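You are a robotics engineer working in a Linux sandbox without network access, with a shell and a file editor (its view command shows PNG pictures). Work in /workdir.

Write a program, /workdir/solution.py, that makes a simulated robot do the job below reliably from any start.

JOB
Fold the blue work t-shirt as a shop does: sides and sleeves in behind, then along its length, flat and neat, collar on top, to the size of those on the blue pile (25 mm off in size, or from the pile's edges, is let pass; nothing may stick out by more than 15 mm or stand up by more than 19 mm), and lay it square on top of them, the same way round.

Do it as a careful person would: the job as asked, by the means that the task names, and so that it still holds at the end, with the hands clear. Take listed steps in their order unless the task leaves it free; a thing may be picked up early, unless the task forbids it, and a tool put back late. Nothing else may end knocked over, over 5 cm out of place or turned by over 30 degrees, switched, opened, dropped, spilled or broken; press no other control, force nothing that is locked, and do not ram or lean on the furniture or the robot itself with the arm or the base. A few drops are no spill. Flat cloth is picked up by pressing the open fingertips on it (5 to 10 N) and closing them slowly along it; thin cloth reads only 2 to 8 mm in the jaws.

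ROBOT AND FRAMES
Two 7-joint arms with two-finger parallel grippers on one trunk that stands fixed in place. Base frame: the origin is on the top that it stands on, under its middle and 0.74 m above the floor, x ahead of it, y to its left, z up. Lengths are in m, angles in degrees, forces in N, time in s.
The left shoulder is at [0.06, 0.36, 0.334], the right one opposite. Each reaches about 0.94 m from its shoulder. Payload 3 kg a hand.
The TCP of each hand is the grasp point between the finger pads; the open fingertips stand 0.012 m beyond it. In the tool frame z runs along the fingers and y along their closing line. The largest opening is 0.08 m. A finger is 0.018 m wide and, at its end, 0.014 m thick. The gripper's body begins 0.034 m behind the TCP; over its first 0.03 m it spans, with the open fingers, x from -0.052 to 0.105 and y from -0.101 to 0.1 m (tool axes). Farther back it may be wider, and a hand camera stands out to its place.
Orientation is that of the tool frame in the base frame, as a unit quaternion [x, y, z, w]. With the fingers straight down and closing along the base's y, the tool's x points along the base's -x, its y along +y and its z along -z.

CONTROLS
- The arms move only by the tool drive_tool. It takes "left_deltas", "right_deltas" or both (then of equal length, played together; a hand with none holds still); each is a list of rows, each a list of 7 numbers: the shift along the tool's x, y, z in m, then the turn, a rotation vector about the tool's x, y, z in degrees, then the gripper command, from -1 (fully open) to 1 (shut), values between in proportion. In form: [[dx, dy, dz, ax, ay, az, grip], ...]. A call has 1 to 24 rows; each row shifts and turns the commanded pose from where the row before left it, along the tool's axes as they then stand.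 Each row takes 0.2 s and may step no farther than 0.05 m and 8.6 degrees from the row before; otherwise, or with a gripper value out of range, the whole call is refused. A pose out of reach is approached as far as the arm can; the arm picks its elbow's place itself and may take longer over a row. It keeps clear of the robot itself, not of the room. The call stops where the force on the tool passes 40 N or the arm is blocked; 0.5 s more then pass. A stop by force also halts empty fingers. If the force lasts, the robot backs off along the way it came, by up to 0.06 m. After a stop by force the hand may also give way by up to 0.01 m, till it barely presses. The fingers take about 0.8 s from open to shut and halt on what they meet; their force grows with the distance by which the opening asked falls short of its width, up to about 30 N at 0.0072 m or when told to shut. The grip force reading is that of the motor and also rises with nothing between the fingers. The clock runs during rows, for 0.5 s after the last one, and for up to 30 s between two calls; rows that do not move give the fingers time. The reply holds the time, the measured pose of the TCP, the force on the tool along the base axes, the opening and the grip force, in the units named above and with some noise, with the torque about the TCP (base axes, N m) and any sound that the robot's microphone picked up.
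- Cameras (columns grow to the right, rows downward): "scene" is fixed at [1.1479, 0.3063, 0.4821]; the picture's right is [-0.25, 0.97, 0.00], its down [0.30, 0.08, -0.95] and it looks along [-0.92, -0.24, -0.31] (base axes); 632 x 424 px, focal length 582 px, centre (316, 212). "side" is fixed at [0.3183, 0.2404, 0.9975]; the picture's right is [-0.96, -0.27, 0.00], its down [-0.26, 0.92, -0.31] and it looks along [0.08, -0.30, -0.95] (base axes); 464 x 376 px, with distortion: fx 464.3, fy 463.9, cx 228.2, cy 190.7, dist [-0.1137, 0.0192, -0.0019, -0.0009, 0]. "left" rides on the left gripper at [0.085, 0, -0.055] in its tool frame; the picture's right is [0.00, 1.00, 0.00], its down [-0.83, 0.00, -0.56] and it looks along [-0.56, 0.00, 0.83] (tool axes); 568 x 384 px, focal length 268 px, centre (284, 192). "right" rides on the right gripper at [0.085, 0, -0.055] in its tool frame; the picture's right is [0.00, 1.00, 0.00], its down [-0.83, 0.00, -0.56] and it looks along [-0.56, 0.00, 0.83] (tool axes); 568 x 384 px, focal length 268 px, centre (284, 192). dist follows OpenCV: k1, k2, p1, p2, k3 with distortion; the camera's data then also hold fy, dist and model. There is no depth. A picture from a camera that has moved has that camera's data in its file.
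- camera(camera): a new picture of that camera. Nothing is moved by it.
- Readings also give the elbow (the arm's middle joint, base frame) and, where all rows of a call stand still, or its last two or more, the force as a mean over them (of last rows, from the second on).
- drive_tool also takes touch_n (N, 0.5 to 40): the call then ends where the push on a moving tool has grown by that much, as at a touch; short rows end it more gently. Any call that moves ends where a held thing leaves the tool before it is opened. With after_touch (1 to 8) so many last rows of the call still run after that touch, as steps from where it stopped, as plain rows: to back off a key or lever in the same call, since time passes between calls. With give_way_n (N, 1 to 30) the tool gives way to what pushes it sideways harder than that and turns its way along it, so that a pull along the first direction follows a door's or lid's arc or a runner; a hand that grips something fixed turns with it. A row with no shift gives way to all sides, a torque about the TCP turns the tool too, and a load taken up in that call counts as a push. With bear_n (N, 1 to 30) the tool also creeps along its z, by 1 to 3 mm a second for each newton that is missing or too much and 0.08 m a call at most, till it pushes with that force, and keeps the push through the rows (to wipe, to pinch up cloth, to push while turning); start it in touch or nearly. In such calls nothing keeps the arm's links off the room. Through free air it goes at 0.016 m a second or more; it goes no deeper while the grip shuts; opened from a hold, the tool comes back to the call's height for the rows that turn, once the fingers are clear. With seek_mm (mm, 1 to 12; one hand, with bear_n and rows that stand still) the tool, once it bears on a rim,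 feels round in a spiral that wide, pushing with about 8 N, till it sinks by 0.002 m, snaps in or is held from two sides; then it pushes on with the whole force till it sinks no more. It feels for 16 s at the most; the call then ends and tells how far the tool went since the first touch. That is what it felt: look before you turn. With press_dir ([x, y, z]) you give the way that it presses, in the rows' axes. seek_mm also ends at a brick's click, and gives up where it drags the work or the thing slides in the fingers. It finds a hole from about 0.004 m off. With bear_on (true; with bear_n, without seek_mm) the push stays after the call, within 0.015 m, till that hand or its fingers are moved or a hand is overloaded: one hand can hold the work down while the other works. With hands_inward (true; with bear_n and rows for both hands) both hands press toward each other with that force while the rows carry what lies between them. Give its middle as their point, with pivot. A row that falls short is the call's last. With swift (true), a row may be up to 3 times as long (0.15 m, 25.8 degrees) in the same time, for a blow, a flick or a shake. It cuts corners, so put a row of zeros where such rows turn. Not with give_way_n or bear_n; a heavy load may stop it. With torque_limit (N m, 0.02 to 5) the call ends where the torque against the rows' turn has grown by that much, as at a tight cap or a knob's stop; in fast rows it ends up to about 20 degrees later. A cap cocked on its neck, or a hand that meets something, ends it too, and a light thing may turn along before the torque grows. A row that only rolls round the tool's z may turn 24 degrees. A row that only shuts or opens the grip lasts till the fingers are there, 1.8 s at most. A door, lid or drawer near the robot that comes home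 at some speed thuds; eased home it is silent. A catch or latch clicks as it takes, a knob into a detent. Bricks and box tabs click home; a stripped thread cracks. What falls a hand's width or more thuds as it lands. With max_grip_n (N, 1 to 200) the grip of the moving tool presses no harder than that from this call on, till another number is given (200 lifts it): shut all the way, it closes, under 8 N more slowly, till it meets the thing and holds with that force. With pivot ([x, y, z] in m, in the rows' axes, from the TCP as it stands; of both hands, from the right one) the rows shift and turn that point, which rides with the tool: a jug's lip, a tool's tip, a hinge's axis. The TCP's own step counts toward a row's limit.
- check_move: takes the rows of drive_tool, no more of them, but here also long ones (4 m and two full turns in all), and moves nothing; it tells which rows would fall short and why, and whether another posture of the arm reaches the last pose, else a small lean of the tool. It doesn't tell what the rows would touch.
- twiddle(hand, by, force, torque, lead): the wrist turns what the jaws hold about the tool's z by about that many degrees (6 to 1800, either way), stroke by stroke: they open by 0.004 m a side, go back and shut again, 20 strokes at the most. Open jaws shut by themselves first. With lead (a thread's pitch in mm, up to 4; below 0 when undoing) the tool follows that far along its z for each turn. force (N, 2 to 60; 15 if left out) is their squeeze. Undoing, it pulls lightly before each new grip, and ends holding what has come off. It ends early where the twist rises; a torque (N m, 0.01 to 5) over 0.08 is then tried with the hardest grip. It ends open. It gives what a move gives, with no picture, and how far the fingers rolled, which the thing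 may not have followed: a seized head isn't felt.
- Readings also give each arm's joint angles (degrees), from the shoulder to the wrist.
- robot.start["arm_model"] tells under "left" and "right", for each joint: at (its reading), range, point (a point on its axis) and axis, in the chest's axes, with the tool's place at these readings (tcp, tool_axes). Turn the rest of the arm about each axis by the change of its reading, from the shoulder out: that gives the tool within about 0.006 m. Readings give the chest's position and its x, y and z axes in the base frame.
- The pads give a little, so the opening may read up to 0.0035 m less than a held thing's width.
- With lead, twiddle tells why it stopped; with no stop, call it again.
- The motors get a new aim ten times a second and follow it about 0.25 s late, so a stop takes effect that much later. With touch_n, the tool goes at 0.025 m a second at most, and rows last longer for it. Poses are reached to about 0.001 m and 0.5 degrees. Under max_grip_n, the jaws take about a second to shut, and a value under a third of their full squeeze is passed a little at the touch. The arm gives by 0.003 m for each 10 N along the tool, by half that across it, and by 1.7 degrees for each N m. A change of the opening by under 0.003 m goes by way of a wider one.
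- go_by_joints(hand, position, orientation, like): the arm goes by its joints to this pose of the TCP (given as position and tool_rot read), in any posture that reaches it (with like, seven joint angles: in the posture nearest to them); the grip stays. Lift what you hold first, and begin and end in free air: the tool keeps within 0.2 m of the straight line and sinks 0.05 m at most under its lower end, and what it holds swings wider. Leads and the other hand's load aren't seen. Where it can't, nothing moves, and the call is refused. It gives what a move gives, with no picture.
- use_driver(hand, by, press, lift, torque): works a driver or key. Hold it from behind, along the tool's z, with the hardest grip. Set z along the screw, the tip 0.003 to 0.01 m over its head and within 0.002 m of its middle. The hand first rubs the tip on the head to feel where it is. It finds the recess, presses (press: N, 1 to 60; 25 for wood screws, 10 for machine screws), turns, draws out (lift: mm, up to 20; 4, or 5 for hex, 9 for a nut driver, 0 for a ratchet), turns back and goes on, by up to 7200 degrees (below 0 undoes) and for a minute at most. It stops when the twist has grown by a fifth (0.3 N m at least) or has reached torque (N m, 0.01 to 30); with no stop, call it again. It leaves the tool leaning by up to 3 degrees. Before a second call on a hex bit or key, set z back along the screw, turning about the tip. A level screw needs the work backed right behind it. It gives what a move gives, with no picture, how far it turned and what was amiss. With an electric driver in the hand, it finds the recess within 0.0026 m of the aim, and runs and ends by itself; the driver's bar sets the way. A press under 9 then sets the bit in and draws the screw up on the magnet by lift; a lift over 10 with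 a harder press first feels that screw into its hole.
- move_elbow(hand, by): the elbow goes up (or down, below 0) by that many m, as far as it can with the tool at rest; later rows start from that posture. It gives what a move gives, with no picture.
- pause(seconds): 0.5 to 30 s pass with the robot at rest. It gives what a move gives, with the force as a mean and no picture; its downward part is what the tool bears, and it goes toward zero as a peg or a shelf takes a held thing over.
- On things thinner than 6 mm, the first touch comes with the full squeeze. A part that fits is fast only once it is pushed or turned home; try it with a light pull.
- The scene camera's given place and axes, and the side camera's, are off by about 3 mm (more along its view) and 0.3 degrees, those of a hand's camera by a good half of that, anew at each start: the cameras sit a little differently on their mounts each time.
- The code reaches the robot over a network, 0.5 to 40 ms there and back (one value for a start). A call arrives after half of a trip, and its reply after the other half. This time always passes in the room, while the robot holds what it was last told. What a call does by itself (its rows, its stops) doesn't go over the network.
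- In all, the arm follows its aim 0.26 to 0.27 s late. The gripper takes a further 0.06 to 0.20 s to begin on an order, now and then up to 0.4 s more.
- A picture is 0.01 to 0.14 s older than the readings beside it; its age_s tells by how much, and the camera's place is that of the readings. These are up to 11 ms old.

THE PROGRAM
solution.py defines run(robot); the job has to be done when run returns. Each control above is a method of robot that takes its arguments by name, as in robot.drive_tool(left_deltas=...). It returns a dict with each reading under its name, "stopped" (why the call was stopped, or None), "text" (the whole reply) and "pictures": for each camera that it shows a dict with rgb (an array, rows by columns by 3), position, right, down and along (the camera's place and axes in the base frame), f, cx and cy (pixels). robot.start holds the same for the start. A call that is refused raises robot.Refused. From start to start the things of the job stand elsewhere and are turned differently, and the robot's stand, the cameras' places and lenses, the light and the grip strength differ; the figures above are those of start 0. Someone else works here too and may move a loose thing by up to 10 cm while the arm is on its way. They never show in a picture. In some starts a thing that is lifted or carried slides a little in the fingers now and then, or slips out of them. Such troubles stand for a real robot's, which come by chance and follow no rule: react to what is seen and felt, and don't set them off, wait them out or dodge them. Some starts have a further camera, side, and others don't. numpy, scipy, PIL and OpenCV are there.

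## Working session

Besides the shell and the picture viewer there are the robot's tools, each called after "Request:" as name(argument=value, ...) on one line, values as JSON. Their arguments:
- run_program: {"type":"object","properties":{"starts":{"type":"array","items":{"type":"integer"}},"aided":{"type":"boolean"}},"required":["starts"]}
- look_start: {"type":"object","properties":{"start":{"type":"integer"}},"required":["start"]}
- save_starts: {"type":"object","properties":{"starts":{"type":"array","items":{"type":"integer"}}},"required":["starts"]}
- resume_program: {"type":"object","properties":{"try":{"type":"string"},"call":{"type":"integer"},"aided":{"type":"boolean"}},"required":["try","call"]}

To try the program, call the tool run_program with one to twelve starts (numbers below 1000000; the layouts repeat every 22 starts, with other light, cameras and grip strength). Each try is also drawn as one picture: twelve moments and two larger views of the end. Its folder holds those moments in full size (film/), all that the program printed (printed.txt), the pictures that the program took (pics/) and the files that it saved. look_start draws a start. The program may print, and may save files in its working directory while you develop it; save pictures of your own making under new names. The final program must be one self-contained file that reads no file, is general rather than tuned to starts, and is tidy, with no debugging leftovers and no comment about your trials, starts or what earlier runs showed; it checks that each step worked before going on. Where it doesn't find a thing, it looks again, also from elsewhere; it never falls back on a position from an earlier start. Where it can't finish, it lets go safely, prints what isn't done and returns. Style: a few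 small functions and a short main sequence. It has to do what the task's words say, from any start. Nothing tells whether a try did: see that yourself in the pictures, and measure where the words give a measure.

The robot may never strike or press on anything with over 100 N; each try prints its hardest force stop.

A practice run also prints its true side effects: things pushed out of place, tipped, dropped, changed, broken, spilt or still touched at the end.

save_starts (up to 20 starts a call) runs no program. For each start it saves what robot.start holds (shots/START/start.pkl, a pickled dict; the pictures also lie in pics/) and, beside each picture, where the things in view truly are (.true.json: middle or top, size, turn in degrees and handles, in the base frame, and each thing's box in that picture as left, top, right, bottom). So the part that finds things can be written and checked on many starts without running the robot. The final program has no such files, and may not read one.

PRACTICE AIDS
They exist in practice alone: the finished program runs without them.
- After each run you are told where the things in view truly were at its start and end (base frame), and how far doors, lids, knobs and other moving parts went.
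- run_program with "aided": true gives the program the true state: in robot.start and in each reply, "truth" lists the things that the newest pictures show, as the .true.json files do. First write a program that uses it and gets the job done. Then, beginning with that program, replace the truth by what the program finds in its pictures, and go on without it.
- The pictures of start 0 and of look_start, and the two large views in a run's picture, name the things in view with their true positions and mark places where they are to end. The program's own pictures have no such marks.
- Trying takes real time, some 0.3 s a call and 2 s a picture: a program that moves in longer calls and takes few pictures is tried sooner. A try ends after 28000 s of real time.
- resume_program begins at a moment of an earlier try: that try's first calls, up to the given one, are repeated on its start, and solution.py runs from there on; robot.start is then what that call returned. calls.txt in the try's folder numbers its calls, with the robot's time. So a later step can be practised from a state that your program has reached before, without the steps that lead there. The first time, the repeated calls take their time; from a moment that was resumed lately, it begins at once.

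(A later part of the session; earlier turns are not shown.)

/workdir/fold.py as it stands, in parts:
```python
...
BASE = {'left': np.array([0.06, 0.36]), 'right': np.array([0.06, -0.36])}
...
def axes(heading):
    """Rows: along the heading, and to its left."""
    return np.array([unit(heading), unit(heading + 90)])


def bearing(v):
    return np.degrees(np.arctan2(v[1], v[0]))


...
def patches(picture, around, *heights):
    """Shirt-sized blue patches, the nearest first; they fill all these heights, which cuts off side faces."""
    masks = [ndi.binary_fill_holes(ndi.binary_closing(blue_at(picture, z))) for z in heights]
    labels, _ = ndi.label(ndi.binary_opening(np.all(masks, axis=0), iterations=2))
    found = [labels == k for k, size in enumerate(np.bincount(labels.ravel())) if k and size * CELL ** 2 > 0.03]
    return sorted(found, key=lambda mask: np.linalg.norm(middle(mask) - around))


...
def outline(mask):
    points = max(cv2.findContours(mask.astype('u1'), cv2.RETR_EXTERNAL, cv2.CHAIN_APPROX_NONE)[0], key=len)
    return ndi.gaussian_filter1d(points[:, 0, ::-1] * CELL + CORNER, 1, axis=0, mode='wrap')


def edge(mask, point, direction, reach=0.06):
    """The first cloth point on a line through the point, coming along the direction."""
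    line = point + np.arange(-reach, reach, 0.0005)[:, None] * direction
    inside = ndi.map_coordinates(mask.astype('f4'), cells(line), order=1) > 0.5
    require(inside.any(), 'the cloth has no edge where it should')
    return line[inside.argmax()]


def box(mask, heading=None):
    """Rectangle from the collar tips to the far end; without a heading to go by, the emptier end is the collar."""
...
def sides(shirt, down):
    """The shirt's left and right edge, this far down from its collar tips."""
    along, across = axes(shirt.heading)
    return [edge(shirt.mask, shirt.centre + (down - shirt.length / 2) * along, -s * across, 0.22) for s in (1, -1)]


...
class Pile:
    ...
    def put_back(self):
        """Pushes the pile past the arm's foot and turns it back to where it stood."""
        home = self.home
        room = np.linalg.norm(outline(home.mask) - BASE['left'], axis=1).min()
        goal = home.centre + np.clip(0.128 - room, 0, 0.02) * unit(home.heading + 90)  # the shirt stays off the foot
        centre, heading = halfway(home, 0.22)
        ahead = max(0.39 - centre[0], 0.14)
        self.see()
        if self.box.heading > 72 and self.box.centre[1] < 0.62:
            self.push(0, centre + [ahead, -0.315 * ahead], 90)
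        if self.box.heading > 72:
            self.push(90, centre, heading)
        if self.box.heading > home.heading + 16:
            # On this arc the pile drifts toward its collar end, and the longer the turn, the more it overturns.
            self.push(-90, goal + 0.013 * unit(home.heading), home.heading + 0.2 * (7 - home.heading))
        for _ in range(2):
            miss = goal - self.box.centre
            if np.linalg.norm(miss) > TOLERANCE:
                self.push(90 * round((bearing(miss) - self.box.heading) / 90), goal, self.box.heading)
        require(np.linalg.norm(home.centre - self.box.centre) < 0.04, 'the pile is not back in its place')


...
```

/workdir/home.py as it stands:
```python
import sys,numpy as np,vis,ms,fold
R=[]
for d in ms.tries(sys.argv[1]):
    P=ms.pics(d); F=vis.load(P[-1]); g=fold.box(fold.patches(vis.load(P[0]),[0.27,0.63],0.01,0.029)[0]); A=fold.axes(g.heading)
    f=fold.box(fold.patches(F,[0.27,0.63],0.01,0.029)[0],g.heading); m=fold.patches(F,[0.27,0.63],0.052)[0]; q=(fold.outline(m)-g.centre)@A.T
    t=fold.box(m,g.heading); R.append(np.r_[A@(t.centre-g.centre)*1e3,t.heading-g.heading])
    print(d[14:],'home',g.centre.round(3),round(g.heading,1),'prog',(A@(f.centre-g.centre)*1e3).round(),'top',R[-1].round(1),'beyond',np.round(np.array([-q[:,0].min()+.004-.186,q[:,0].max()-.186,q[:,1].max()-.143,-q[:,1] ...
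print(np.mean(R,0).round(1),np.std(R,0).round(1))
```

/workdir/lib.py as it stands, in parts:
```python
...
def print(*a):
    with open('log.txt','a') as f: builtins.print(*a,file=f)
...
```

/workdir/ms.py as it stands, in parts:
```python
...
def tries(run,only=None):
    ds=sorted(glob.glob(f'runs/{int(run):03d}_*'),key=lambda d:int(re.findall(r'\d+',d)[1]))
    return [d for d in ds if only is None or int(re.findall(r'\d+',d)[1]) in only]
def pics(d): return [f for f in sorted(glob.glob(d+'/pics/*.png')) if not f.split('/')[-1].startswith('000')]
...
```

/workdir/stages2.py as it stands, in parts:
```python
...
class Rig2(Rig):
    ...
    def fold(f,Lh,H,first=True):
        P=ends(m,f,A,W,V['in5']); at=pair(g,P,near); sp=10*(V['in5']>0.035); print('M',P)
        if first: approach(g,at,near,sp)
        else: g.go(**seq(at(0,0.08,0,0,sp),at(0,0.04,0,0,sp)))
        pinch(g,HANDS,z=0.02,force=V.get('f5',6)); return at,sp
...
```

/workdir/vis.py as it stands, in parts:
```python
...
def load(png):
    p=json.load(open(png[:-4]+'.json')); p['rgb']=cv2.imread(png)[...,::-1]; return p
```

View /workdir/pics/s4.png

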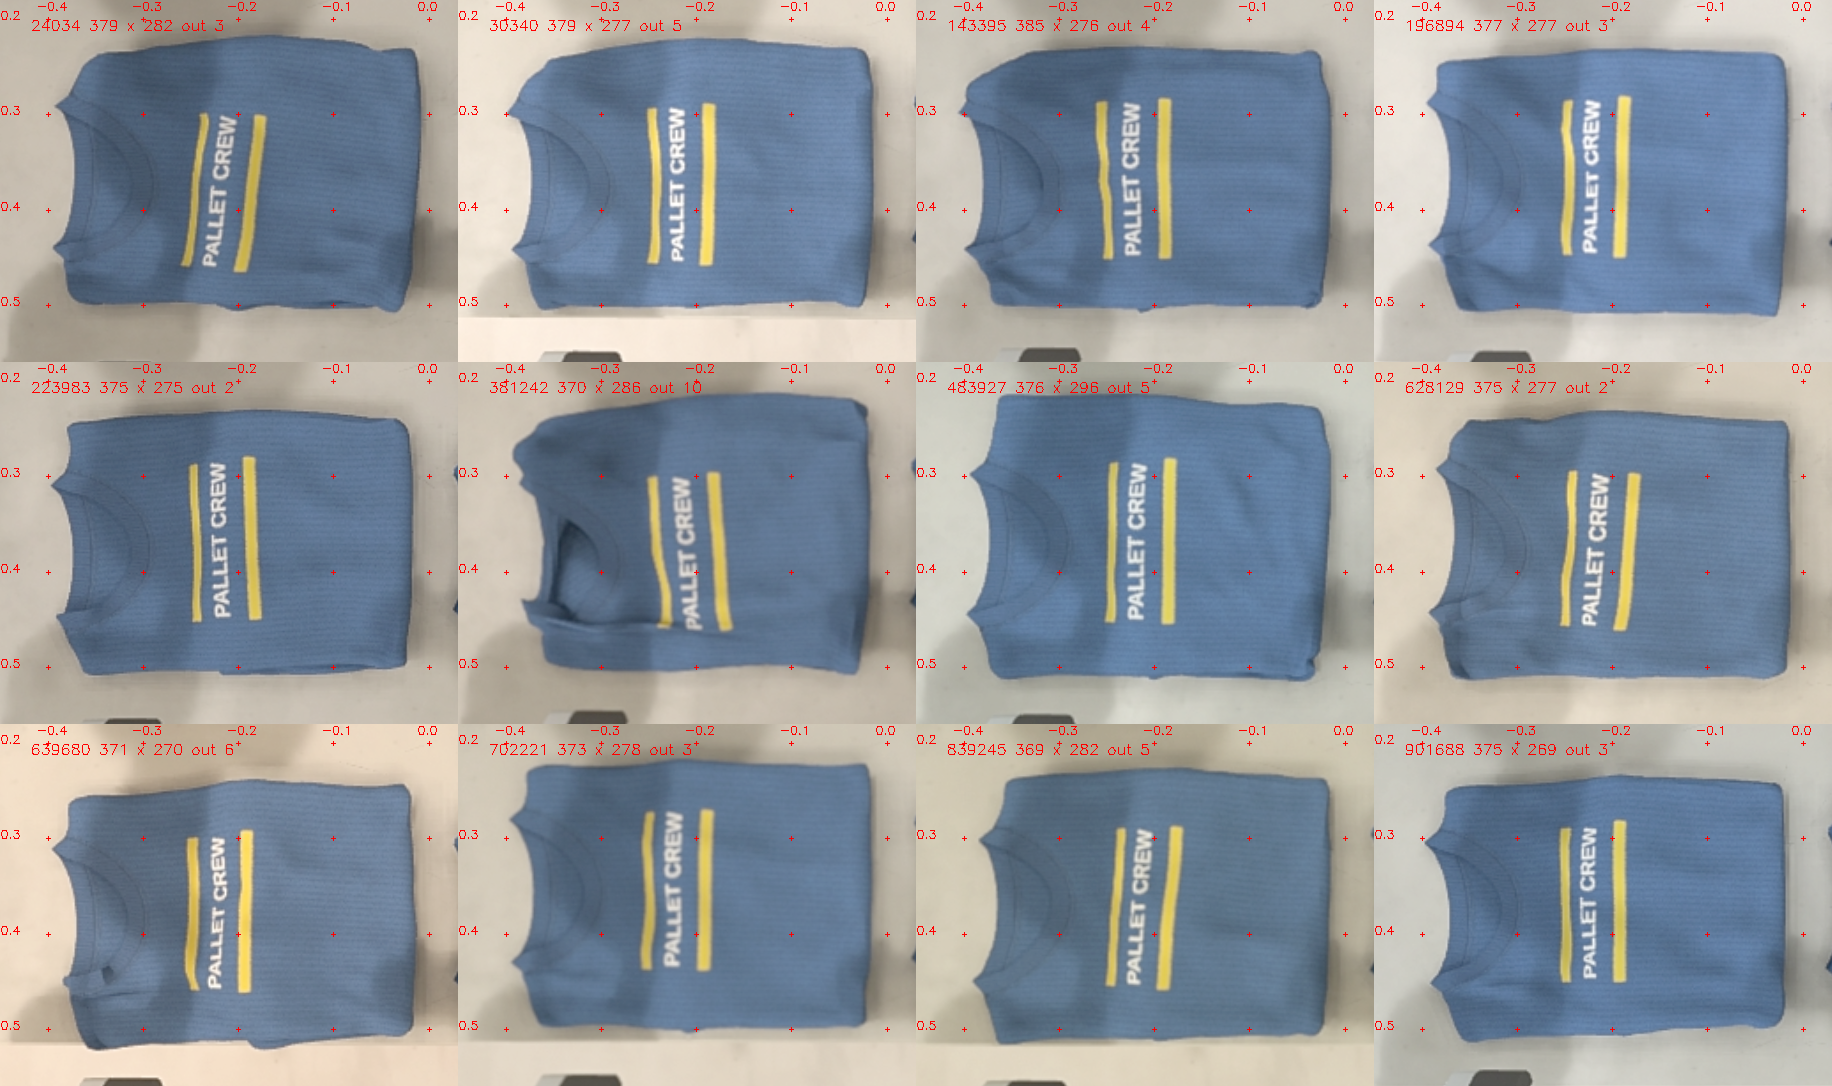

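```bash
cd /workdir && python - <<'E'
import sys,re,json,cv2,numpy as np,vis,ms,fold
# heading of packet (chords) against final shirt heading and pile heading
for run in (34,35):
  for d in ms.tries(run):
    s=d.split('start')[1]; P=[f for f in ms.pics(d) if 'scene' not in f]; pos=[np.array(json.load(open(f[:-4]+'.json'))['position']) for f in P]
    k=[i for i in range(len(P)-1) if np.linalg.norm(pos[i+1]-pos[i]-[0,0.1,0])<0.006 and abs(pos[i][1]-0.15)<0.01]
    if not k: continue
    k=k[0]; R,Lf,pk,pl=[vis.load(P[i]) for i in (k,k+1,k-1,k-2)]
    slab=fold.box(fold.patches(pl,[0.37,0.2],0.01,0.029)[0],90); b=fold.box(fold.patches(pk,fold.WORK,0.01)[0],90)
    m=fold.patches(R,slab.centre,0.052)[0]&fold.patches(Lf,slab.centre,0.052)[0]; f=fold.box(m,90)
    def axis(b,ref):
        b=b._replace(heading=ref.heading); a=[np.mean(fold.sides(b,t),0) for t in (0.09,0.12,0.15,0.27,0.30,0.33)]; return fold.bearing(np.mean(a[3:],0)-np.mean(a[:3],0))
    def end(b):
        al,ac=fold.axes(b.heading); e=[fold.edge(b.mask,b.centre+al*b.length/2+t*ac,-al) for t in (-.1,.1)]; return fold.bearing(e[1]-e[0])-90
    print(f'{s:>7} pile {slab.centre.round(3)} {slab.heading:.1f} | packet {b.centre.round(3)} h {b.heading:.1f} axis {axis(b,b):.1f} end {end(b):.1f} w {b.width*1e3:.0f} | final-pile h {f.heading-slab.heading:+.1f} axis {axis(f,slab)-slab.heading:+.1f} end {end(f)-slab.heading:+.1f} off {(fold.axes(slab.heading)@(f.centre-slab.centre)*1e3).round()}')
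E
```

```text
  42089 pile [0.363 0.21 ] 89.8 | packet [ 0.367 -0.205] h 91.8 axis 92.2 end 90.0 w 281 | final-pile h -1.7 axis -1.6 end -2.1 off [-1.  0.]
  45326 pile [0.36  0.209] 90.1 | packet [ 0.36  -0.206] h 88.6 axis 88.1 end 88.3 w 287 | final-pile h -1.8 axis -2.3 end -2.0 off [7. 6.]
  95295 pile [0.358 0.214] 89.9 | packet [ 0.364 -0.209] h 89.9 axis 89.9 end 88.2 w 276 | final-pile h -2.9 axis -2.0 end -2.4 off [3. 1.]
 443671 pile [0.367 0.211] 90.1 | packet [ 0.371 -0.205] h 92.4 axis 91.5 end -269.4 w 283 | final-pile h -0.4 axis -1.4 end -359.5 off [2. 2.]
 494053 pile [0.363 0.205] 90.4 | packet [ 0.365 -0.207] h 92.0 axis 91.0 end -268.4 w 285 | final-pile h +0.6 axis -1.0 end -358.1 off [10. -2.]
 517023 pile [0.363 0.204] 90.3 | packet [ 0.359 -0.205] h 86.7 axis 86.7 end 86.1 w 290 | final-pile h +0.6 axis +1.1 end -357.4 off [8. 0.]
 528012 pile [0.362 0.206] 89.2 | packet [ 0.37  -0.209] h 92.0 axis 92.8 end 87.7 w 286 | final-pile h -2.8 axis -2.2 end -4.8 off [3. 2.]
 563145 pile [0.362 0.205] 90.1 | packet [ 0.36  -0.208] h 90.3 axis 89.8 end 87.1 w 278 | final-pile h -3.1 axis -1.3 end -4.2 off [-1.  3.]
 613638 pile [0.364 0.204] 89.8 | packet [ 0.371 -0.206] h 91.6 axis 91.0 end -268.8 w 271 | final-pile h -1.8 axis -2.1 end -0.9 off [8. 3.]
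 764808 pile [0.36 0.21] 89.3 | packet [ 0.368 -0.206] h 91.3 axis 91.7 end 89.5 w 277 | final-pile h +0.3 axis -0.1 end -359.3 off [ 1. -3.]
 846716 pile [0.358 0.203] 89.6 | packet [ 0.358 -0.207] h 89.0 axis 87.9 end 87.7 w 301 | final-pile h +1.3 axis +0.9 end +0.4 off [ 3. -0.]
  24034 pile [0.356 0.221] 89.5 | packet [ 0.359 -0.201] h 88.9 axis 89.6 end 87.7 w 283 | final-pile h -1.3 axis +0.1 end -2.3 off [0. 6.]
  30340 pile [0.356 0.21 ] 89.2 | packet [ 0.361 -0.204] h 91.6 axis 91.1 end 89.4 w 279 | final-pile h +0.6 axis +0.1 end +0.3 off [-0. -6.]
 143395 pile [0.366 0.219] 90.8 | packet [ 0.366 -0.207] h 92.1 axis 90.2 end -269.3 w 277 | final-pile h -1.1 axis -2.6 end -360.1 off [3. 1.]
 196894 pile [0.362 0.213] 89.3 | packet [ 0.37  -0.204] h 90.6 axis 90.2 end 88.9 w 279 | final-pile h -0.8 axis -1.0 end -1.0 off [-2.  1.]
 223983 pile [0.366 0.207] 89.9 | packet [ 0.369 -0.205] h 90.9 axis 89.9 end 89.5 w 276 | final-pile h +1.8 axis +0.0 end -358.2 off [-3. -2.]
 381242 pile [0.359 0.209] 89.8 | packet [ 0.359 -0.204] h 92.3 axis 92.4 end 88.9 w 287 | final-pile h -1.0 axis -1.3 end -0.3 off [ 5. -3.]
 483927 pile [0.359 0.212] 89.8 | packet [ 0.362 -0.206] h 88.4 axis 88.1 end 87.6 w 298 | final-pile h +4.3 axis +4.4 end -354.0 off [ 3. -6.]
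 628129 pile [0.365 0.216] 90.1 | packet [ 0.371 -0.202] h 90.0 axis 89.9 end 89.5 w 278 | final-pile h +0.2 axis -0.2 end -359.6 off [ 9. -2.]
 639680 pile [0.373 0.209] 90.5 | packet [ 0.378 -0.203] h 92.3 axis 91.9 end -268.9 w 272 | final-pile h -1.7 axis -2.4 end -2.3 off [3. 1.]
 702221 pile [0.354 0.211] 89.0 | packet [ 0.359 -0.205] h 90.3 axis 89.8 end 88.3 w 280 | final-pile h +0.6 axis +0.2 end -0.1 off [ 3. -1.]
 839245 pile [0.363 0.21 ] 89.9 | packet [ 0.369 -0.203] h 89.8 axis 89.8 end 88.9 w 282 | final-pile h -1.5 axis -1.8 end -1.5 off [5. 2.]
 901688 pile [0.363 0.208] 89.5 | packet [ 0.371 -0.206] h 92.0 axis 92.1 end -269.4 w 271 | final-pile h -3.0 axis -2.5 end -3.6 off [ 2. -1.]
```

View /workdir/pics/t1.png

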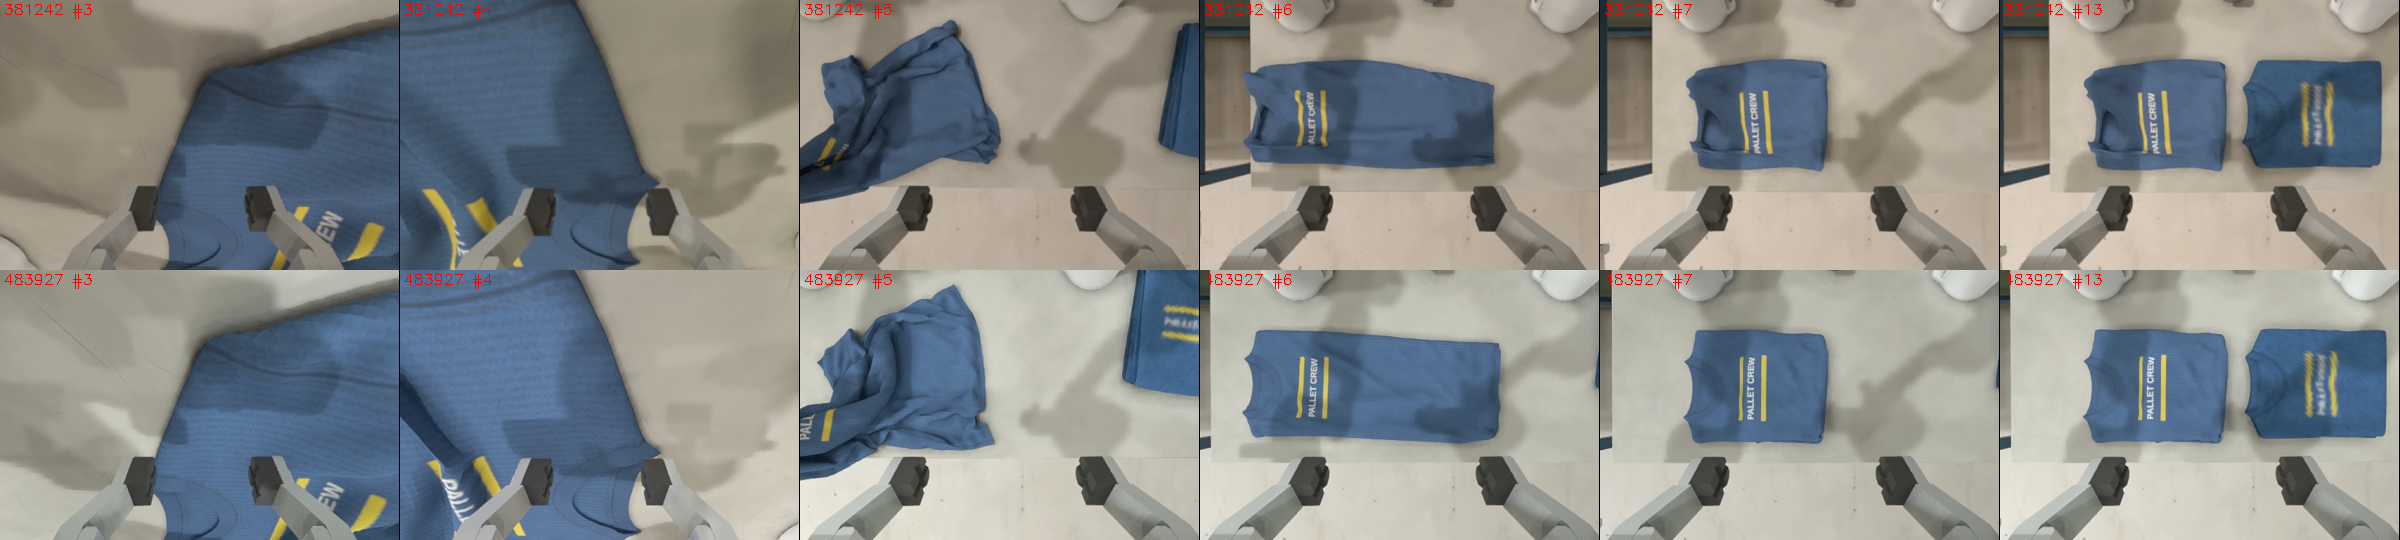

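View /workdir/pics/s3.png

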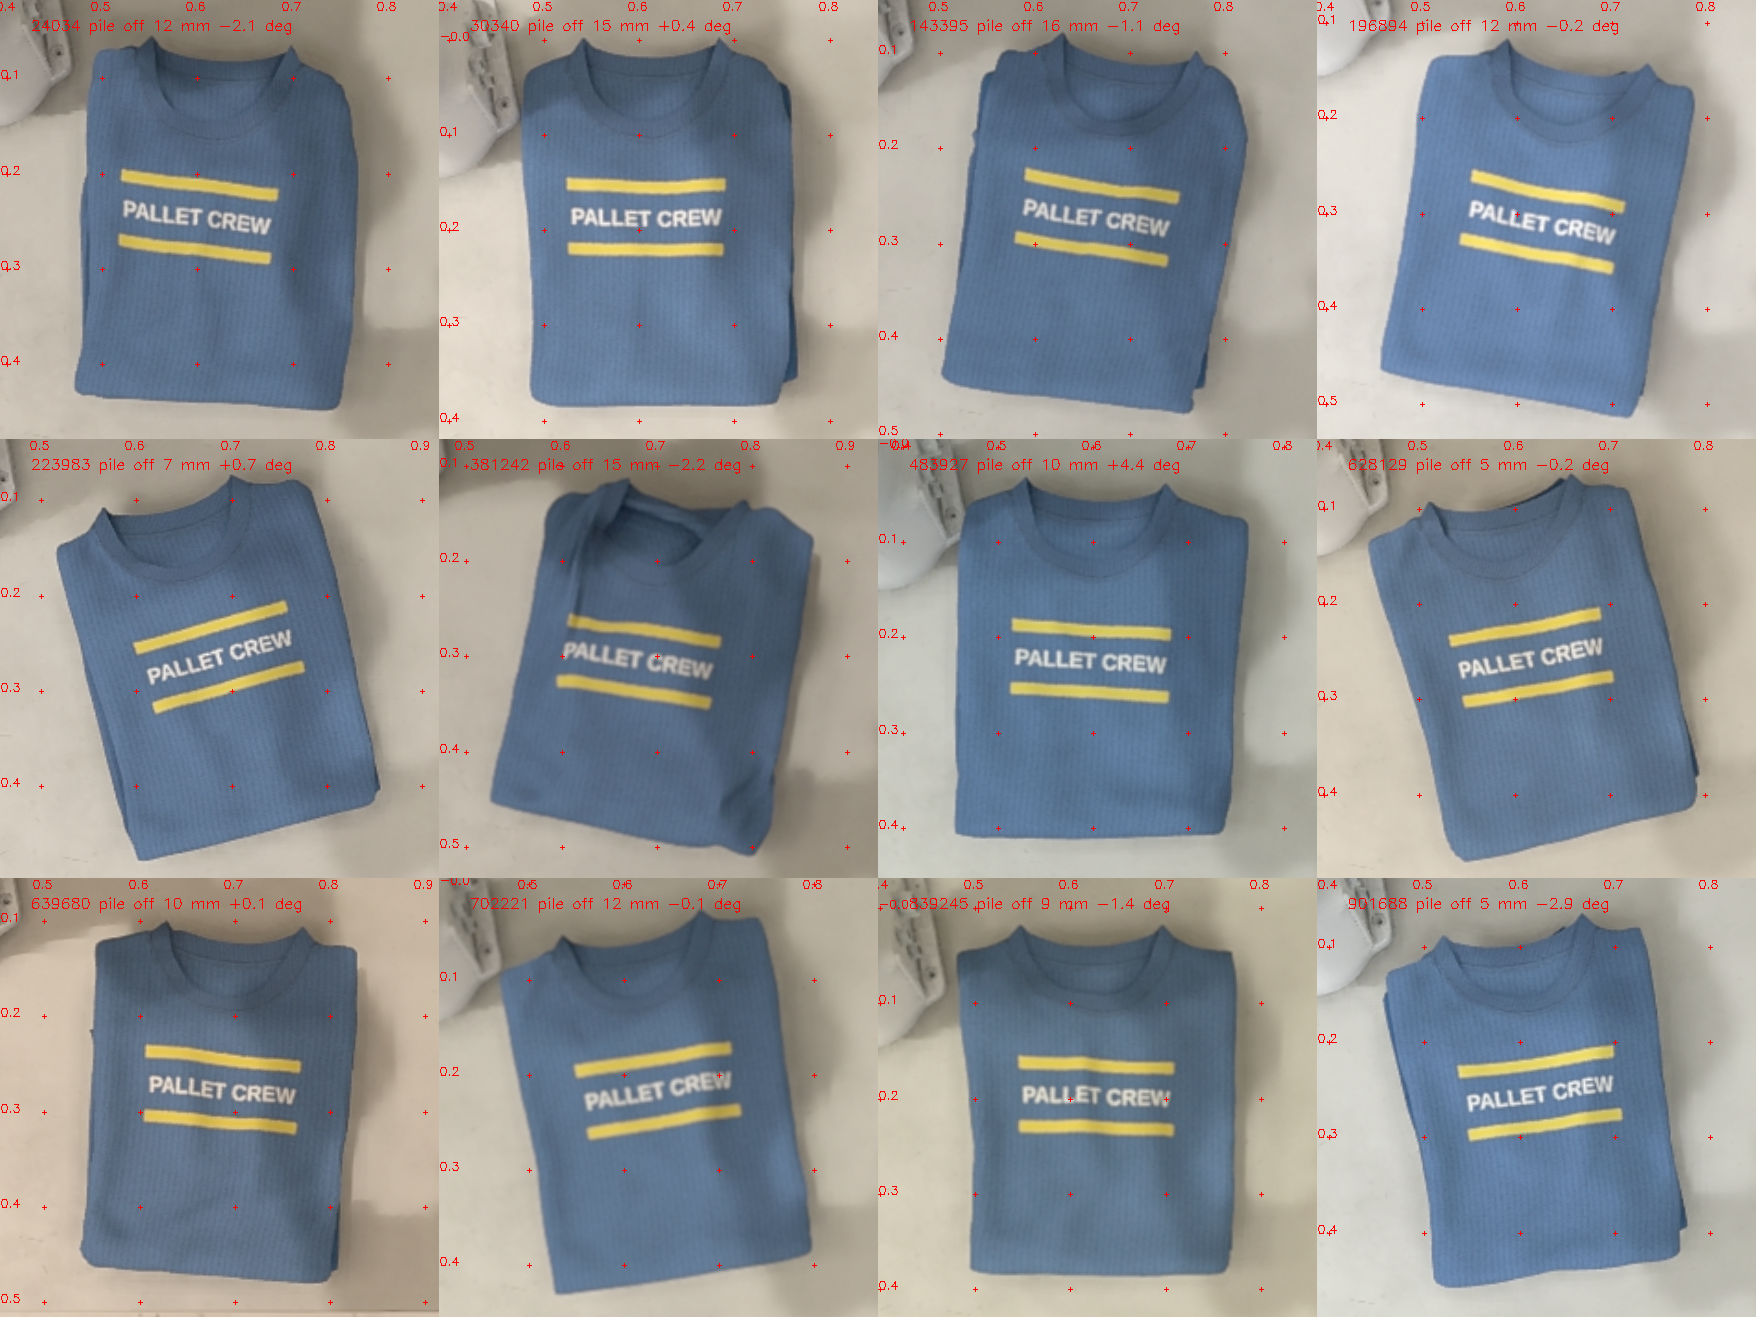

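View /workdir/runs/035_start483927/film.png

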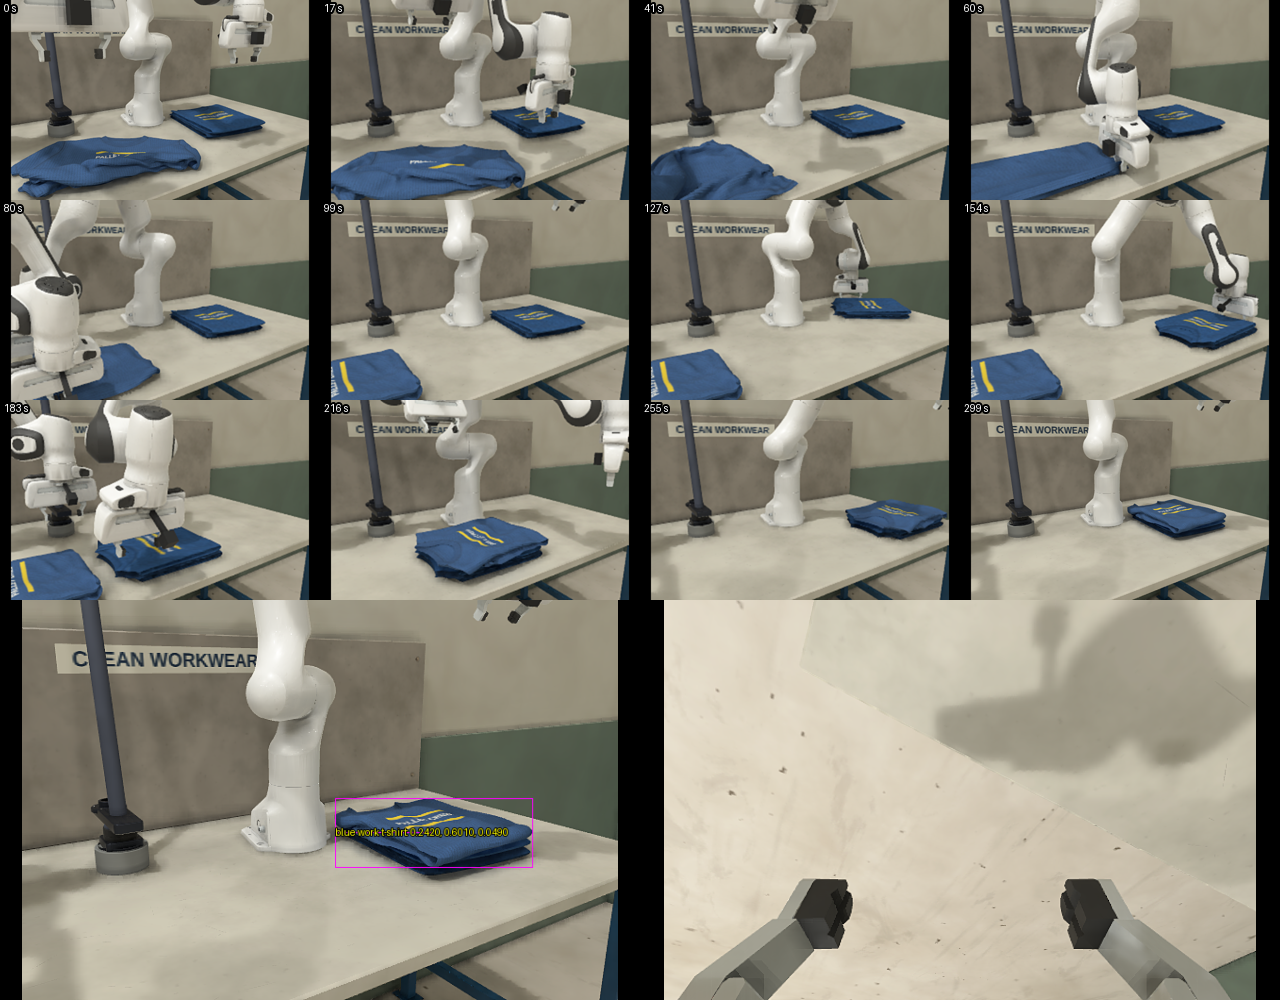

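```bash
cd /workdir && python - <<'E'
import sys,numpy as np,vis,ms,fold,cv2
T=[]
for run in (34,35):
  for d in ms.tries(run):
    P=[f for f in ms.pics(d) if 'scene' not in f]; g=fold.box(fold.patches(vis.load(P[0]),[0.27,0.63],0.01,0.029)[0])
    o=fold.outline(g.mask); r=np.linalg.norm(o-fold.BASE['left'],axis=1); 
    m=fold.patches(vis.load(P[-1]),[0.27,0.63],0.052)[0]; o2=fold.outline(m); r2=np.linalg.norm(o2-fold.BASE['left'],axis=1)
    print(run,d[14:],int(d[14:])%22,'room',r.min().round(3),'dir',round(fold.bearing(o[r.argmin()]-fold.BASE['left'])),'end',r2.min().round(3),o2[r2.argmin()].round(3))
    if int(d[14:]) in (30340,483927,846716,839245):
        im=vis.top(vis.load(P[-1]),0.045,(-0.08,0.2),(0.3,0.58),0.0007); im=(255*(im/255.)**0.6).astype('u1'); cv2.putText(im,d[14:],(40,40),0,.6,(0,0,255),1); T.append(im)
cv2.imwrite('pics/s.png',np.hstack(T))
E
```

```text
34 42089 3 room 0.131 dir 65 end 0.123 [0.11  0.473]
34 45326 6 room 0.155 dir 41 end 0.142 [0.162 0.458]
34 95295 13 room 0.184 dir 52 end 0.183 [0.146 0.522]
34 332820 4 room 0.245 dir 65 end 0.247 [0.178 0.577]
34 443671 19 room 0.156 dir 60 end 0.142 [0.124 0.487]
34 494053 21 room 0.194 dir 67 end 0.185 [0.132 0.531]
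34 517023 1 room 0.195 dir 59 end 0.187 [0.152 0.523]
34 528012 12 room 0.177 dir 45 end 0.162 [0.168 0.48 ]
34 563145 11 room 0.12 dir 87 end 0.119 [0.076 0.478]
34 613638 14 room 0.214 dir 56 end 0.216 [0.166 0.549]
34 764808 0 room 0.149 dir 39 end 0.138 [0.168 0.446]
34 846716 2 room 0.109 dir 84 end 0.09 [0.08  0.448]
35 24034 10 room 0.137 dir 66 end 0.134 [0.084 0.492]
35 30340 2 room 0.114 dir 86 end 0.118 [0.078 0.476]
35 143395 21 room 0.196 dir 67 end 0.198 [0.126 0.547]
35 196894 16 room 0.178 dir 57 end 0.171 [0.142 0.511]
35 223983 1 room 0.194 dir 59 end 0.183 [0.152 0.519]
35 381242 4 room 0.249 dir 65 end 0.245 [0.152 0.587]
35 483927 15 room 0.117 dir 78 end 0.106 [0.086 0.463]
35 628129 7 room 0.133 dir 47 end 0.117 [0.134 0.45 ]
35 639680 8 room 0.214 dir 67 end 0.209 [0.132 0.557]
35 702221 3 room 0.132 dir 66 end 0.118 [0.096 0.473]
35 839245 11 room 0.123 dir 82 end 0.124 [0.06  0.484]
35 901688 18 room 0.123 dir 48 end 0.124 [0.13  0.462]
```

View /workdir/pics/s.png

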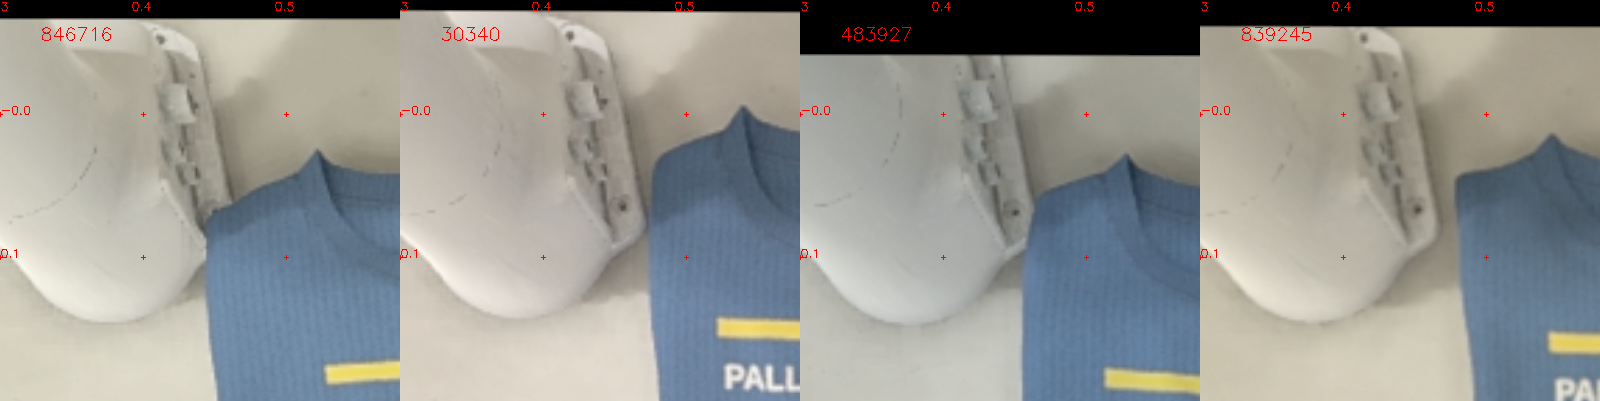

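```bash
cd /workdir && sed -i "s/np.clip(0.128 - room, 0, 0.02)/np.clip(0.14 - room, 0, 0.025)/; s/goal + 0.013 \* unit/goal + 0.019 * unit/" fold.py && diff fold_035.py fold.py; awk 'length>120' fold.py; cp fold.py solution.py; cp fold.py fold_036.py; python -c "import solution"; sed -n 330,345p fold.py; python - <<'E'
import random,glob,re
used={int(re.findall(r'\d+',d)[1]) for d in glob.glob('/workdir/runs/*_start*')}
random.seed()
out=[]
for l in (2,15,0,5,6,9,12,13,14,17,19,20):
    while True:
        n=random.randrange(1000,1000000)
        if n%22==l and n not in used: out.append(n); break
print(out)
E
```

```text
435c435
<         goal = home.centre + np.clip(0.128 - room, 0, 0.02) * unit(home.heading + 90)  # the shirt stays off the foot
---
>         goal = home.centre + np.clip(0.14 - room, 0, 0.025) * unit(home.heading + 90)  # the shirt stays off the foot
445c445
<             self.push(-90, goal + 0.013 * unit(home.heading), home.heading + 0.2 * (7 - home.heading))
---
>             self.push(-90, goal + 0.019 * unit(home.heading), home.heading + 0.2 * (7 - home.heading))
    return search(arms, 'left', views, WORK, [height], lambda m: accept(m) if middle(m)[1] < 0.05 else None, otherwise)


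def see_folded(arms, lengths, width, otherwise):
    """The strip or the folded shirt, if it is of about this size."""
    def accept(mask):
        shirt = box(mask, 90)
        fits = lengths[0] < shirt.length < lengths[1] and abs(shirt.width - width) < 0.05
        return shirt if fits and abs(shirt.heading - 90) < 20 else None

    return see_work(arms, 0.01, accept, otherwise)


# ---------------------------------------------------------------- the pile

def within(xy, least, most):
[19406, 894799, 858396, 571037, 633892, 205797, 851016, 717323, 969884, 310745, 268463, 623500]
```

Request:
run_program(starts=[19406,894799,858396,571037,633892,205797,851016,717323,969884,310745,268463,623500])

```text
start 19406: the program ran to its end; ended at 299 s after 129 calls; force stops 0; side effects: none; picture: runs/036_start19406/film.png
truly, at the start (base frame, m): blue work t-shirt middle [0.349, 0.15, 0.016], its own corners (two of the hem, then the upper outer ends) [[0.364, -0.114, 0.002], [0.367, 0.339, 0.002], [0.408, 0.335, 0.029], [0.237, -0.018, 0.001]], the middle of its top edge [0.166, 0.258, 0.002], 45% lying open; folded work t-shirt middle [0.201, 0.612, 0.029], turned 91.0 degrees; folded work t-shirt middle [0.184, 0.607, 0.009], turned 88.0 degrees
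truly, at the end (base frame, m): blue work t-shirt middle [0.216, 0.628, 0.051], its own corners (two of the hem, then the upper outer ends) [[0.091, 0.546, 0.044], [0.1, 0.644, 0.05], [0.138, 0.576, 0.051], [0.149, 0.686, 0.058]], the middle of its top edge [0.038, 0.616, 0.041], 29% lying open

start 894799: the program ran to its end; ended at 302 s after 129 calls; force stops 0; side effects: none; picture: runs/036_start894799/film.png
truly, at the start (base frame, m): blue work t-shirt middle [0.366, 0.063, 0.016], its own corners (two of the hem, then the upper outer ends) [[0.366, -0.201, 0.002], [0.395, 0.251, 0.002], [0.435, 0.244, 0.029], [0.244, -0.098, 0.001]], the middle of its top edge [0.19, 0.182, 0.002], 45% lying open; folded work t-shirt middle [0.226, 0.6, 0.029], turned 83.0 degrees; folded work t-shirt middle [0.21, 0.602, 0.009], turned 81.0 degrees
truly, at the end (base frame, m): blue work t-shirt middle [0.237, 0.617, 0.051], its own corners (two of the hem, then the upper outer ends) [[0.118, 0.55, 0.042], [0.112, 0.665, 0.045], [0.15, 0.537, 0.06], [0.179, 0.691, 0.055]], the middle of its top edge [0.052, 0.643, 0.041], 28% lying open

start 858396: the program ran to its end; ended at 302 s after 127 calls; force stops 0; side effects: none; picture: runs/036_start858396/film.png
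truly, at the start (base frame, m): blue work t-shirt middle [0.313, 0.057, 0.016], its own corners (two of the hem, then the upper outer ends) [[0.307, -0.207, 0.002], [0.347, 0.244, 0.002], [0.387, 0.236, 0.029], [0.187, -0.102, 0.001]], the middle of its top edge [0.14, 0.18, 0.002], 45% lying open; folded work t-shirt middle [0.305, 0.6, 0.029], turned 96.0 degrees; folded work t-shirt middle [0.29, 0.588, 0.009], turned 94.0 degrees
truly, at the end (base frame, m): blue work t-shirt middle [0.325, 0.608, 0.052], its own corners (two of the hem, then the upper outer ends) [[0.225, 0.564, 0.045], [0.209, 0.632, 0.046], [0.278, 0.565, 0.05], [0.223, 0.653, 0.062]], the middle of its top edge [0.115, 0.585, 0.041], 30% lying open

start 571037: the program ran to its end; ended at 294 s after 128 calls; force stops 0; side effects: none; picture: runs/036_start571037/film.png
truly, at the start (base frame, m): blue work t-shirt middle [0.364, 0.05, 0.016], its own corners (two of the hem, then the upper outer ends) [[0.4, -0.212, 0.002], [0.367, 0.24, 0.002], [0.408, 0.239, 0.029], [0.265, -0.127, 0.001]], the middle of its top edge [0.173, 0.144, 0.002], 45% lying open
truly, at the end (base frame, m): blue work t-shirt middle [0.286, 0.627, 0.049], its own corners (two of the hem, then the upper outer ends) [[0.168, 0.562, 0.046], [0.164, 0.63, 0.048], [0.204, 0.547, 0.049], [0.208, 0.678, 0.053]], the middle of its top edge [0.097, 0.616, 0.041], 29% lying open

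start 633892: the program ran to its end; ended at 295 s after 127 calls; force stops 0; side effects: none; picture: runs/036_start633892/film.png
truly, at the start (base frame, m): blue work t-shirt middle [0.4, 0.058, 0.016], its own corners (two of the hem, then the upper outer ends) [[0.431, -0.204, 0.002], [0.407, 0.248, 0.002], [0.447, 0.246, 0.029], [0.298, -0.117, 0.001]], the middle of its top edge [0.211, 0.155, 0.002], 45% lying open; folded work t-shirt middle [0.306, 0.607, 0.029], turned 96.0 degrees; folded work t-shirt middle [0.292, 0.595, 0.009], turned 93.0 degrees
truly, at the end (base frame, m): blue work t-shirt middle [0.322, 0.611, 0.051], its own corners (two of the hem, then the upper outer ends) [[0.216, 0.555, 0.041], [0.2, 0.642, 0.044], [0.258, 0.546, 0.051], [0.236, 0.656, 0.065]], the middle of its top edge [0.134, 0.602, 0.041], 29% lying open

start 205797: the program ran to its end; ended at 286 s after 129 calls; force stops 0; side effects: none; picture: runs/036_start205797/film.png
truly, at the start (base frame, m): blue work t-shirt middle [0.353, 0.101, 0.016], its own corners (two of the hem, then the upper outer ends) [[0.381, -0.161, 0.002], [0.362, 0.291, 0.002], [0.403, 0.289, 0.029], [0.248, -0.072, 0.001]], the middle of its top edge [0.165, 0.201, 0.002], 45% lying open; folded work t-shirt middle [0.235, 0.641, 0.029], turned 94.0 degrees; folded work t-shirt middle [0.22, 0.632, 0.009], turned 92.0 degrees
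truly, at the end (base frame, m): blue work t-shirt middle [0.252, 0.649, 0.05], its own corners (two of the hem, then the upper outer ends) [[0.13, 0.593, 0.043], [0.129, 0.701, 0.046], [0.162, 0.598, 0.059], [0.177, 0.705, 0.058]], the middle of its top edge [0.064, 0.633, 0.041], 30% lying open

start 851016: the program ran to its end; ended at 293 s after 127 calls; force stops 0; side effects: none; picture: runs/036_start851016/film.png
truly, at the start (base frame, m): blue work t-shirt middle [0.345, 0.059, 0.016], its own corners (two of the hem, then the upper outer ends) [[0.307, -0.203, 0.002], [0.401, 0.24, 0.002], [0.44, 0.228, 0.029], [0.201, -0.084, 0.001]], the middle of its top edge [0.188, 0.202, 0.002], 45% lying open; folded work t-shirt middle [0.337, 0.612, 0.029], turned 88.0 degrees; folded work t-shirt middle [0.32, 0.611, 0.009], turned 86.0 degrees
truly, at the end (base frame, m): blue work t-shirt middle [0.35, 0.612, 0.05], its own corners (two of the hem, then the upper outer ends) [[0.226, 0.543, 0.044], [0.232, 0.66, 0.046], [0.261, 0.553, 0.051], [0.264, 0.671, 0.058]], the middle of its top edge [0.16, 0.629, 0.041], 30% lying open

start 717323: the program ran to its end; ended at 293 s after 127 calls; force stops 0; side effects: none; picture: runs/036_start717323/film.png
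truly, at the start (base frame, m): blue work t-shirt middle [0.349, 0.088, 0.016], its own corners (two of the hem, then the upper outer ends) [[0.338, -0.176, 0.002], [0.386, 0.274, 0.002], [0.425, 0.266, 0.029], [0.22, -0.068, 0.001]], the middle of its top edge [0.177, 0.214, 0.002], 45% lying open
truly, at the end (base frame, m): blue work t-shirt middle [0.35, 0.613, 0.052], its own corners (two of the hem, then the upper outer ends) [[0.239, 0.601, 0.044], [0.247, 0.65, 0.044], [0.275, 0.577, 0.053], [0.283, 0.673, 0.061]], the middle of its top edge [0.147, 0.655, 0.041], 30% lying open

start 969884: the program ran to its end; ended at 287 s after 127 calls; force stops 0; side effects: none; picture: runs/036_start969884/film.png
truly, at the start (base frame, m): blue work t-shirt middle [0.356, 0.118, 0.016], its own corners (two of the hem, then the upper outer ends) [[0.35, -0.146, 0.002], [0.39, 0.305, 0.002], [0.429, 0.297, 0.029], [0.23, -0.041, 0.001]], the middle of its top edge [0.182, 0.241, 0.002], 45% lying open; folded work t-shirt middle [0.303, 0.689, 0.029], turned 97.0 degrees; folded work t-shirt middle [0.289, 0.676, 0.009], turned 95.0 degrees
truly, at the end (base frame, m): blue work t-shirt middle [0.336, 0.682, 0.051], its own corners (two of the hem, then the upper outer ends) [[0.236, 0.611, 0.043], [0.215, 0.708, 0.045], [0.262, 0.611, 0.056], [0.252, 0.727, 0.063]], the middle of its top edge [0.149, 0.645, 0.041], 30% lying open

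start 310745: the program ran to its end; ended at 287 s after 128 calls; force stops 0; side effects: none; picture: runs/036_start310745/film.png
truly, at the start (base frame, m): blue work t-shirt middle [0.408, 0.102, 0.016], its own corners (two of the hem, then the upper outer ends) [[0.427, -0.162, 0.002], [0.424, 0.291, 0.002], [0.465, 0.287, 0.029], [0.298, -0.068, 0.001]], the middle of its top edge [0.224, 0.208, 0.002], 45% lying open
truly, at the end (base frame, m): blue work t-shirt middle [0.29, 0.614, 0.05], its own corners (two of the hem, then the upper outer ends) [[0.187, 0.56, 0.046], [0.171, 0.617, 0.048], [0.217, 0.53, 0.056], [0.192, 0.655, 0.054]], the middle of its top edge [0.103, 0.569, 0.041], 30% lying open

start 268463: the program ran to its end; ended at 293 s after 127 calls; force stops 0; side effects: none; picture: runs/036_start268463/film.png
truly, at the start (base frame, m): blue work t-shirt middle [0.347, 0.095, 0.016], its own corners (two of the hem, then the upper outer ends) [[0.388, -0.166, 0.002], [0.348, 0.285, 0.002], [0.389, 0.285, 0.029], [0.252, -0.083, 0.001]], the middle of its top edge [0.155, 0.185, 0.002], 45% lying open; folded work t-shirt middle [0.3, 0.603, 0.029], turned 79.0 degrees; folded work t-shirt middle [0.285, 0.601, 0.009], turned 77.0 degrees
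truly, at the end (base frame, m): blue work t-shirt middle [0.319, 0.589, 0.05], its own corners (two of the hem, then the upper outer ends) [[0.197, 0.563, 0.044], [0.209, 0.648, 0.047], [0.224, 0.536, 0.055], [0.249, 0.654, 0.061]], the middle of its top edge [0.137, 0.62, 0.041], 29% lying open

start 623500: the program ran to its end; ended at 304 s after 132 calls; force stops 0; side effects: none; picture: runs/036_start623500/film.png
truly, at the start (base frame, m): blue work t-shirt middle [0.349, 0.046, 0.016], its own corners (two of the hem, then the upper outer ends) [[0.321, -0.217, 0.002], [0.399, 0.229, 0.002], [0.438, 0.218, 0.029], [0.211, -0.102, 0.001]], the middle of its top edge [0.187, 0.183, 0.002], 45% lying open
truly, at the end (base frame, m): blue work t-shirt middle [0.309, 0.619, 0.05], its own corners (two of the hem, then the upper outer ends) [[0.219, 0.581, 0.049], [0.2, 0.655, 0.044], [0.241, 0.545, 0.056], [0.215, 0.684, 0.061]], the middle of its top edge [0.112, 0.643, 0.041], 29% lying open
```

```bash
cd /workdir && cmp fold.py solution.py && for d in runs/036_*; do echo -n "$d: "; cat $d/printed.txt; echo; done; python judge.py 36; python home.py 36
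```

```text
runs/036_start19406: 
runs/036_start205797: 
runs/036_start268463: 
runs/036_start310745: 
runs/036_start571037: 
runs/036_start623500: 
runs/036_start633892: 
runs/036_start717323: 
runs/036_start851016: 
runs/036_start858396: 
runs/036_start894799: 
runs/036_start969884: 
19406 packet 374x285 out 2 | beyond slab tips/fold/sides [-1  2  1  6] size 373x293 | top med 66 max 82 | pile off 21 mm +2.6
205797 packet 373x286 out 6 | beyond slab tips/fold/sides [ 3  4 16 -2] size 379x300 | top med 63 max 72 | pile off 11 mm -3.3
268463 packet 380x276 out 3 | beyond slab tips/fold/sides [ 6  1 -8  9] size 379x288 | top med 64 max 70 | pile off 10 mm +3.6
310745 packet 377x270 out 2 | beyond slab tips/fold/sides [11  0 -4  6] size 383x288 | top med 58 max 70 | pile off 16 mm -0.3
571037 packet 378x275 out 4 | beyond slab tips/fold/sides [-2  5  1  1] size 375x288 | top med 60 max 66 | pile off 5 mm -0.3
623500 packet 378x276 out 9 | beyond slab tips/fold/sides [ 6  3 -5 10] size 382x291 | top med 60 max 70 | pile off 6 mm -0.1
633892 packet 379x281 out 3 | beyond slab tips/fold/sides [5 3 4 1] size 380x291 | top med 63 max 74 | pile off 9 mm +0.0
717323 packet 380x282 out 2 | beyond slab tips/fold/sides [2 6 2 1] size 380x289 | top med 64 max 74 | pile off 11 mm -1.5
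851016 packet 376x284 out 1 | beyond slab tips/fold/sides [ 0  8 13  0] size 380x299 | top med 62 max 72 | pile off 12 mm -1.5
858396 packet 374x282 out 3 | beyond slab tips/fold/sides [5 4 3 9] size 380x298 | top med 61 max 72 | pile off 11 mm +1.1
894799 packet 374x267 out 3 | beyond slab tips/fold/sides [-3  5 -8  0] size 374x278 | top med 58 max 70 | pile off 29 mm +2.9
969884 packet 377x285 out 2 | beyond slab tips/fold/sides [ 4  7 -2 18] size 382x303 | top med 54 max 68 | pile off 12 mm +2.8
19406 home [0.207 0.606] 0.9 prog [-10.  18.] top [-4.9 18.3  2.6] beyond [  5.  -7.  16. -11.]
205797 home [0.238 0.642] 4.1 prog [-9.  8.] top [-2.8  7.7 -3.1] beyond [ 7.  2. 17. -4.]
268463 home [0.305 0.601] -11.4 prog [ -0. -10.] top [ 4.4 -8.7  3.6] beyond [ 3.  8. -4. 17.]
310745 home [0.284 0.618] 15.6 prog [-16.   1.] top [-10.7   0.1  -0.3] beyond [ 16. -10.  -1.  -2.]
571037 home [0.268 0.621] 7.9 prog [-4.  3.] top [ 0.   3.  -0.2] beyond [ 2. -2.  3. -3.]
623500 home [0.287 0.626] 2.1 prog [-3. -5.] top [ 1.8 -5.3 -0.3] beyond [ 5.  3. -7.  5.]
633892 home [0.308 0.607] 6.3 prog [-9.  3.] top [-3.8  2.6 -0.1] beyond [ 8. -3.  3. -2.]
717323 home [0.334 0.618] -8.7 prog [-10.  -4.] top [-5.3 -3.1 -1.3] beyond [13. -3. -1.  3.]
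851016 home [0.338 0.613] -2.1 prog [-12.   4.] top [-6.5  3.7 -1.6] beyond [13. -6. 12. -0.]
858396 home [0.307 0.604] 6.6 prog [-11.  -3.] top [-5.5 -3.3  1. ] beyond [ 9. -3. -1.  5.]
894799 home [0.227 0.601] -7.4 prog [-19.  22.] top [-14.1  22.    2.7] beyond [ 18. -12.  14. -24.]
969884 home [0.304 0.689] 7.7 prog [  7. -10.] top [ 11.3 -10.    2.8] beyond [ -7.  12. -10.  18.]
[-3.   2.2  0.5] [6.5 9.4 2. ]
```

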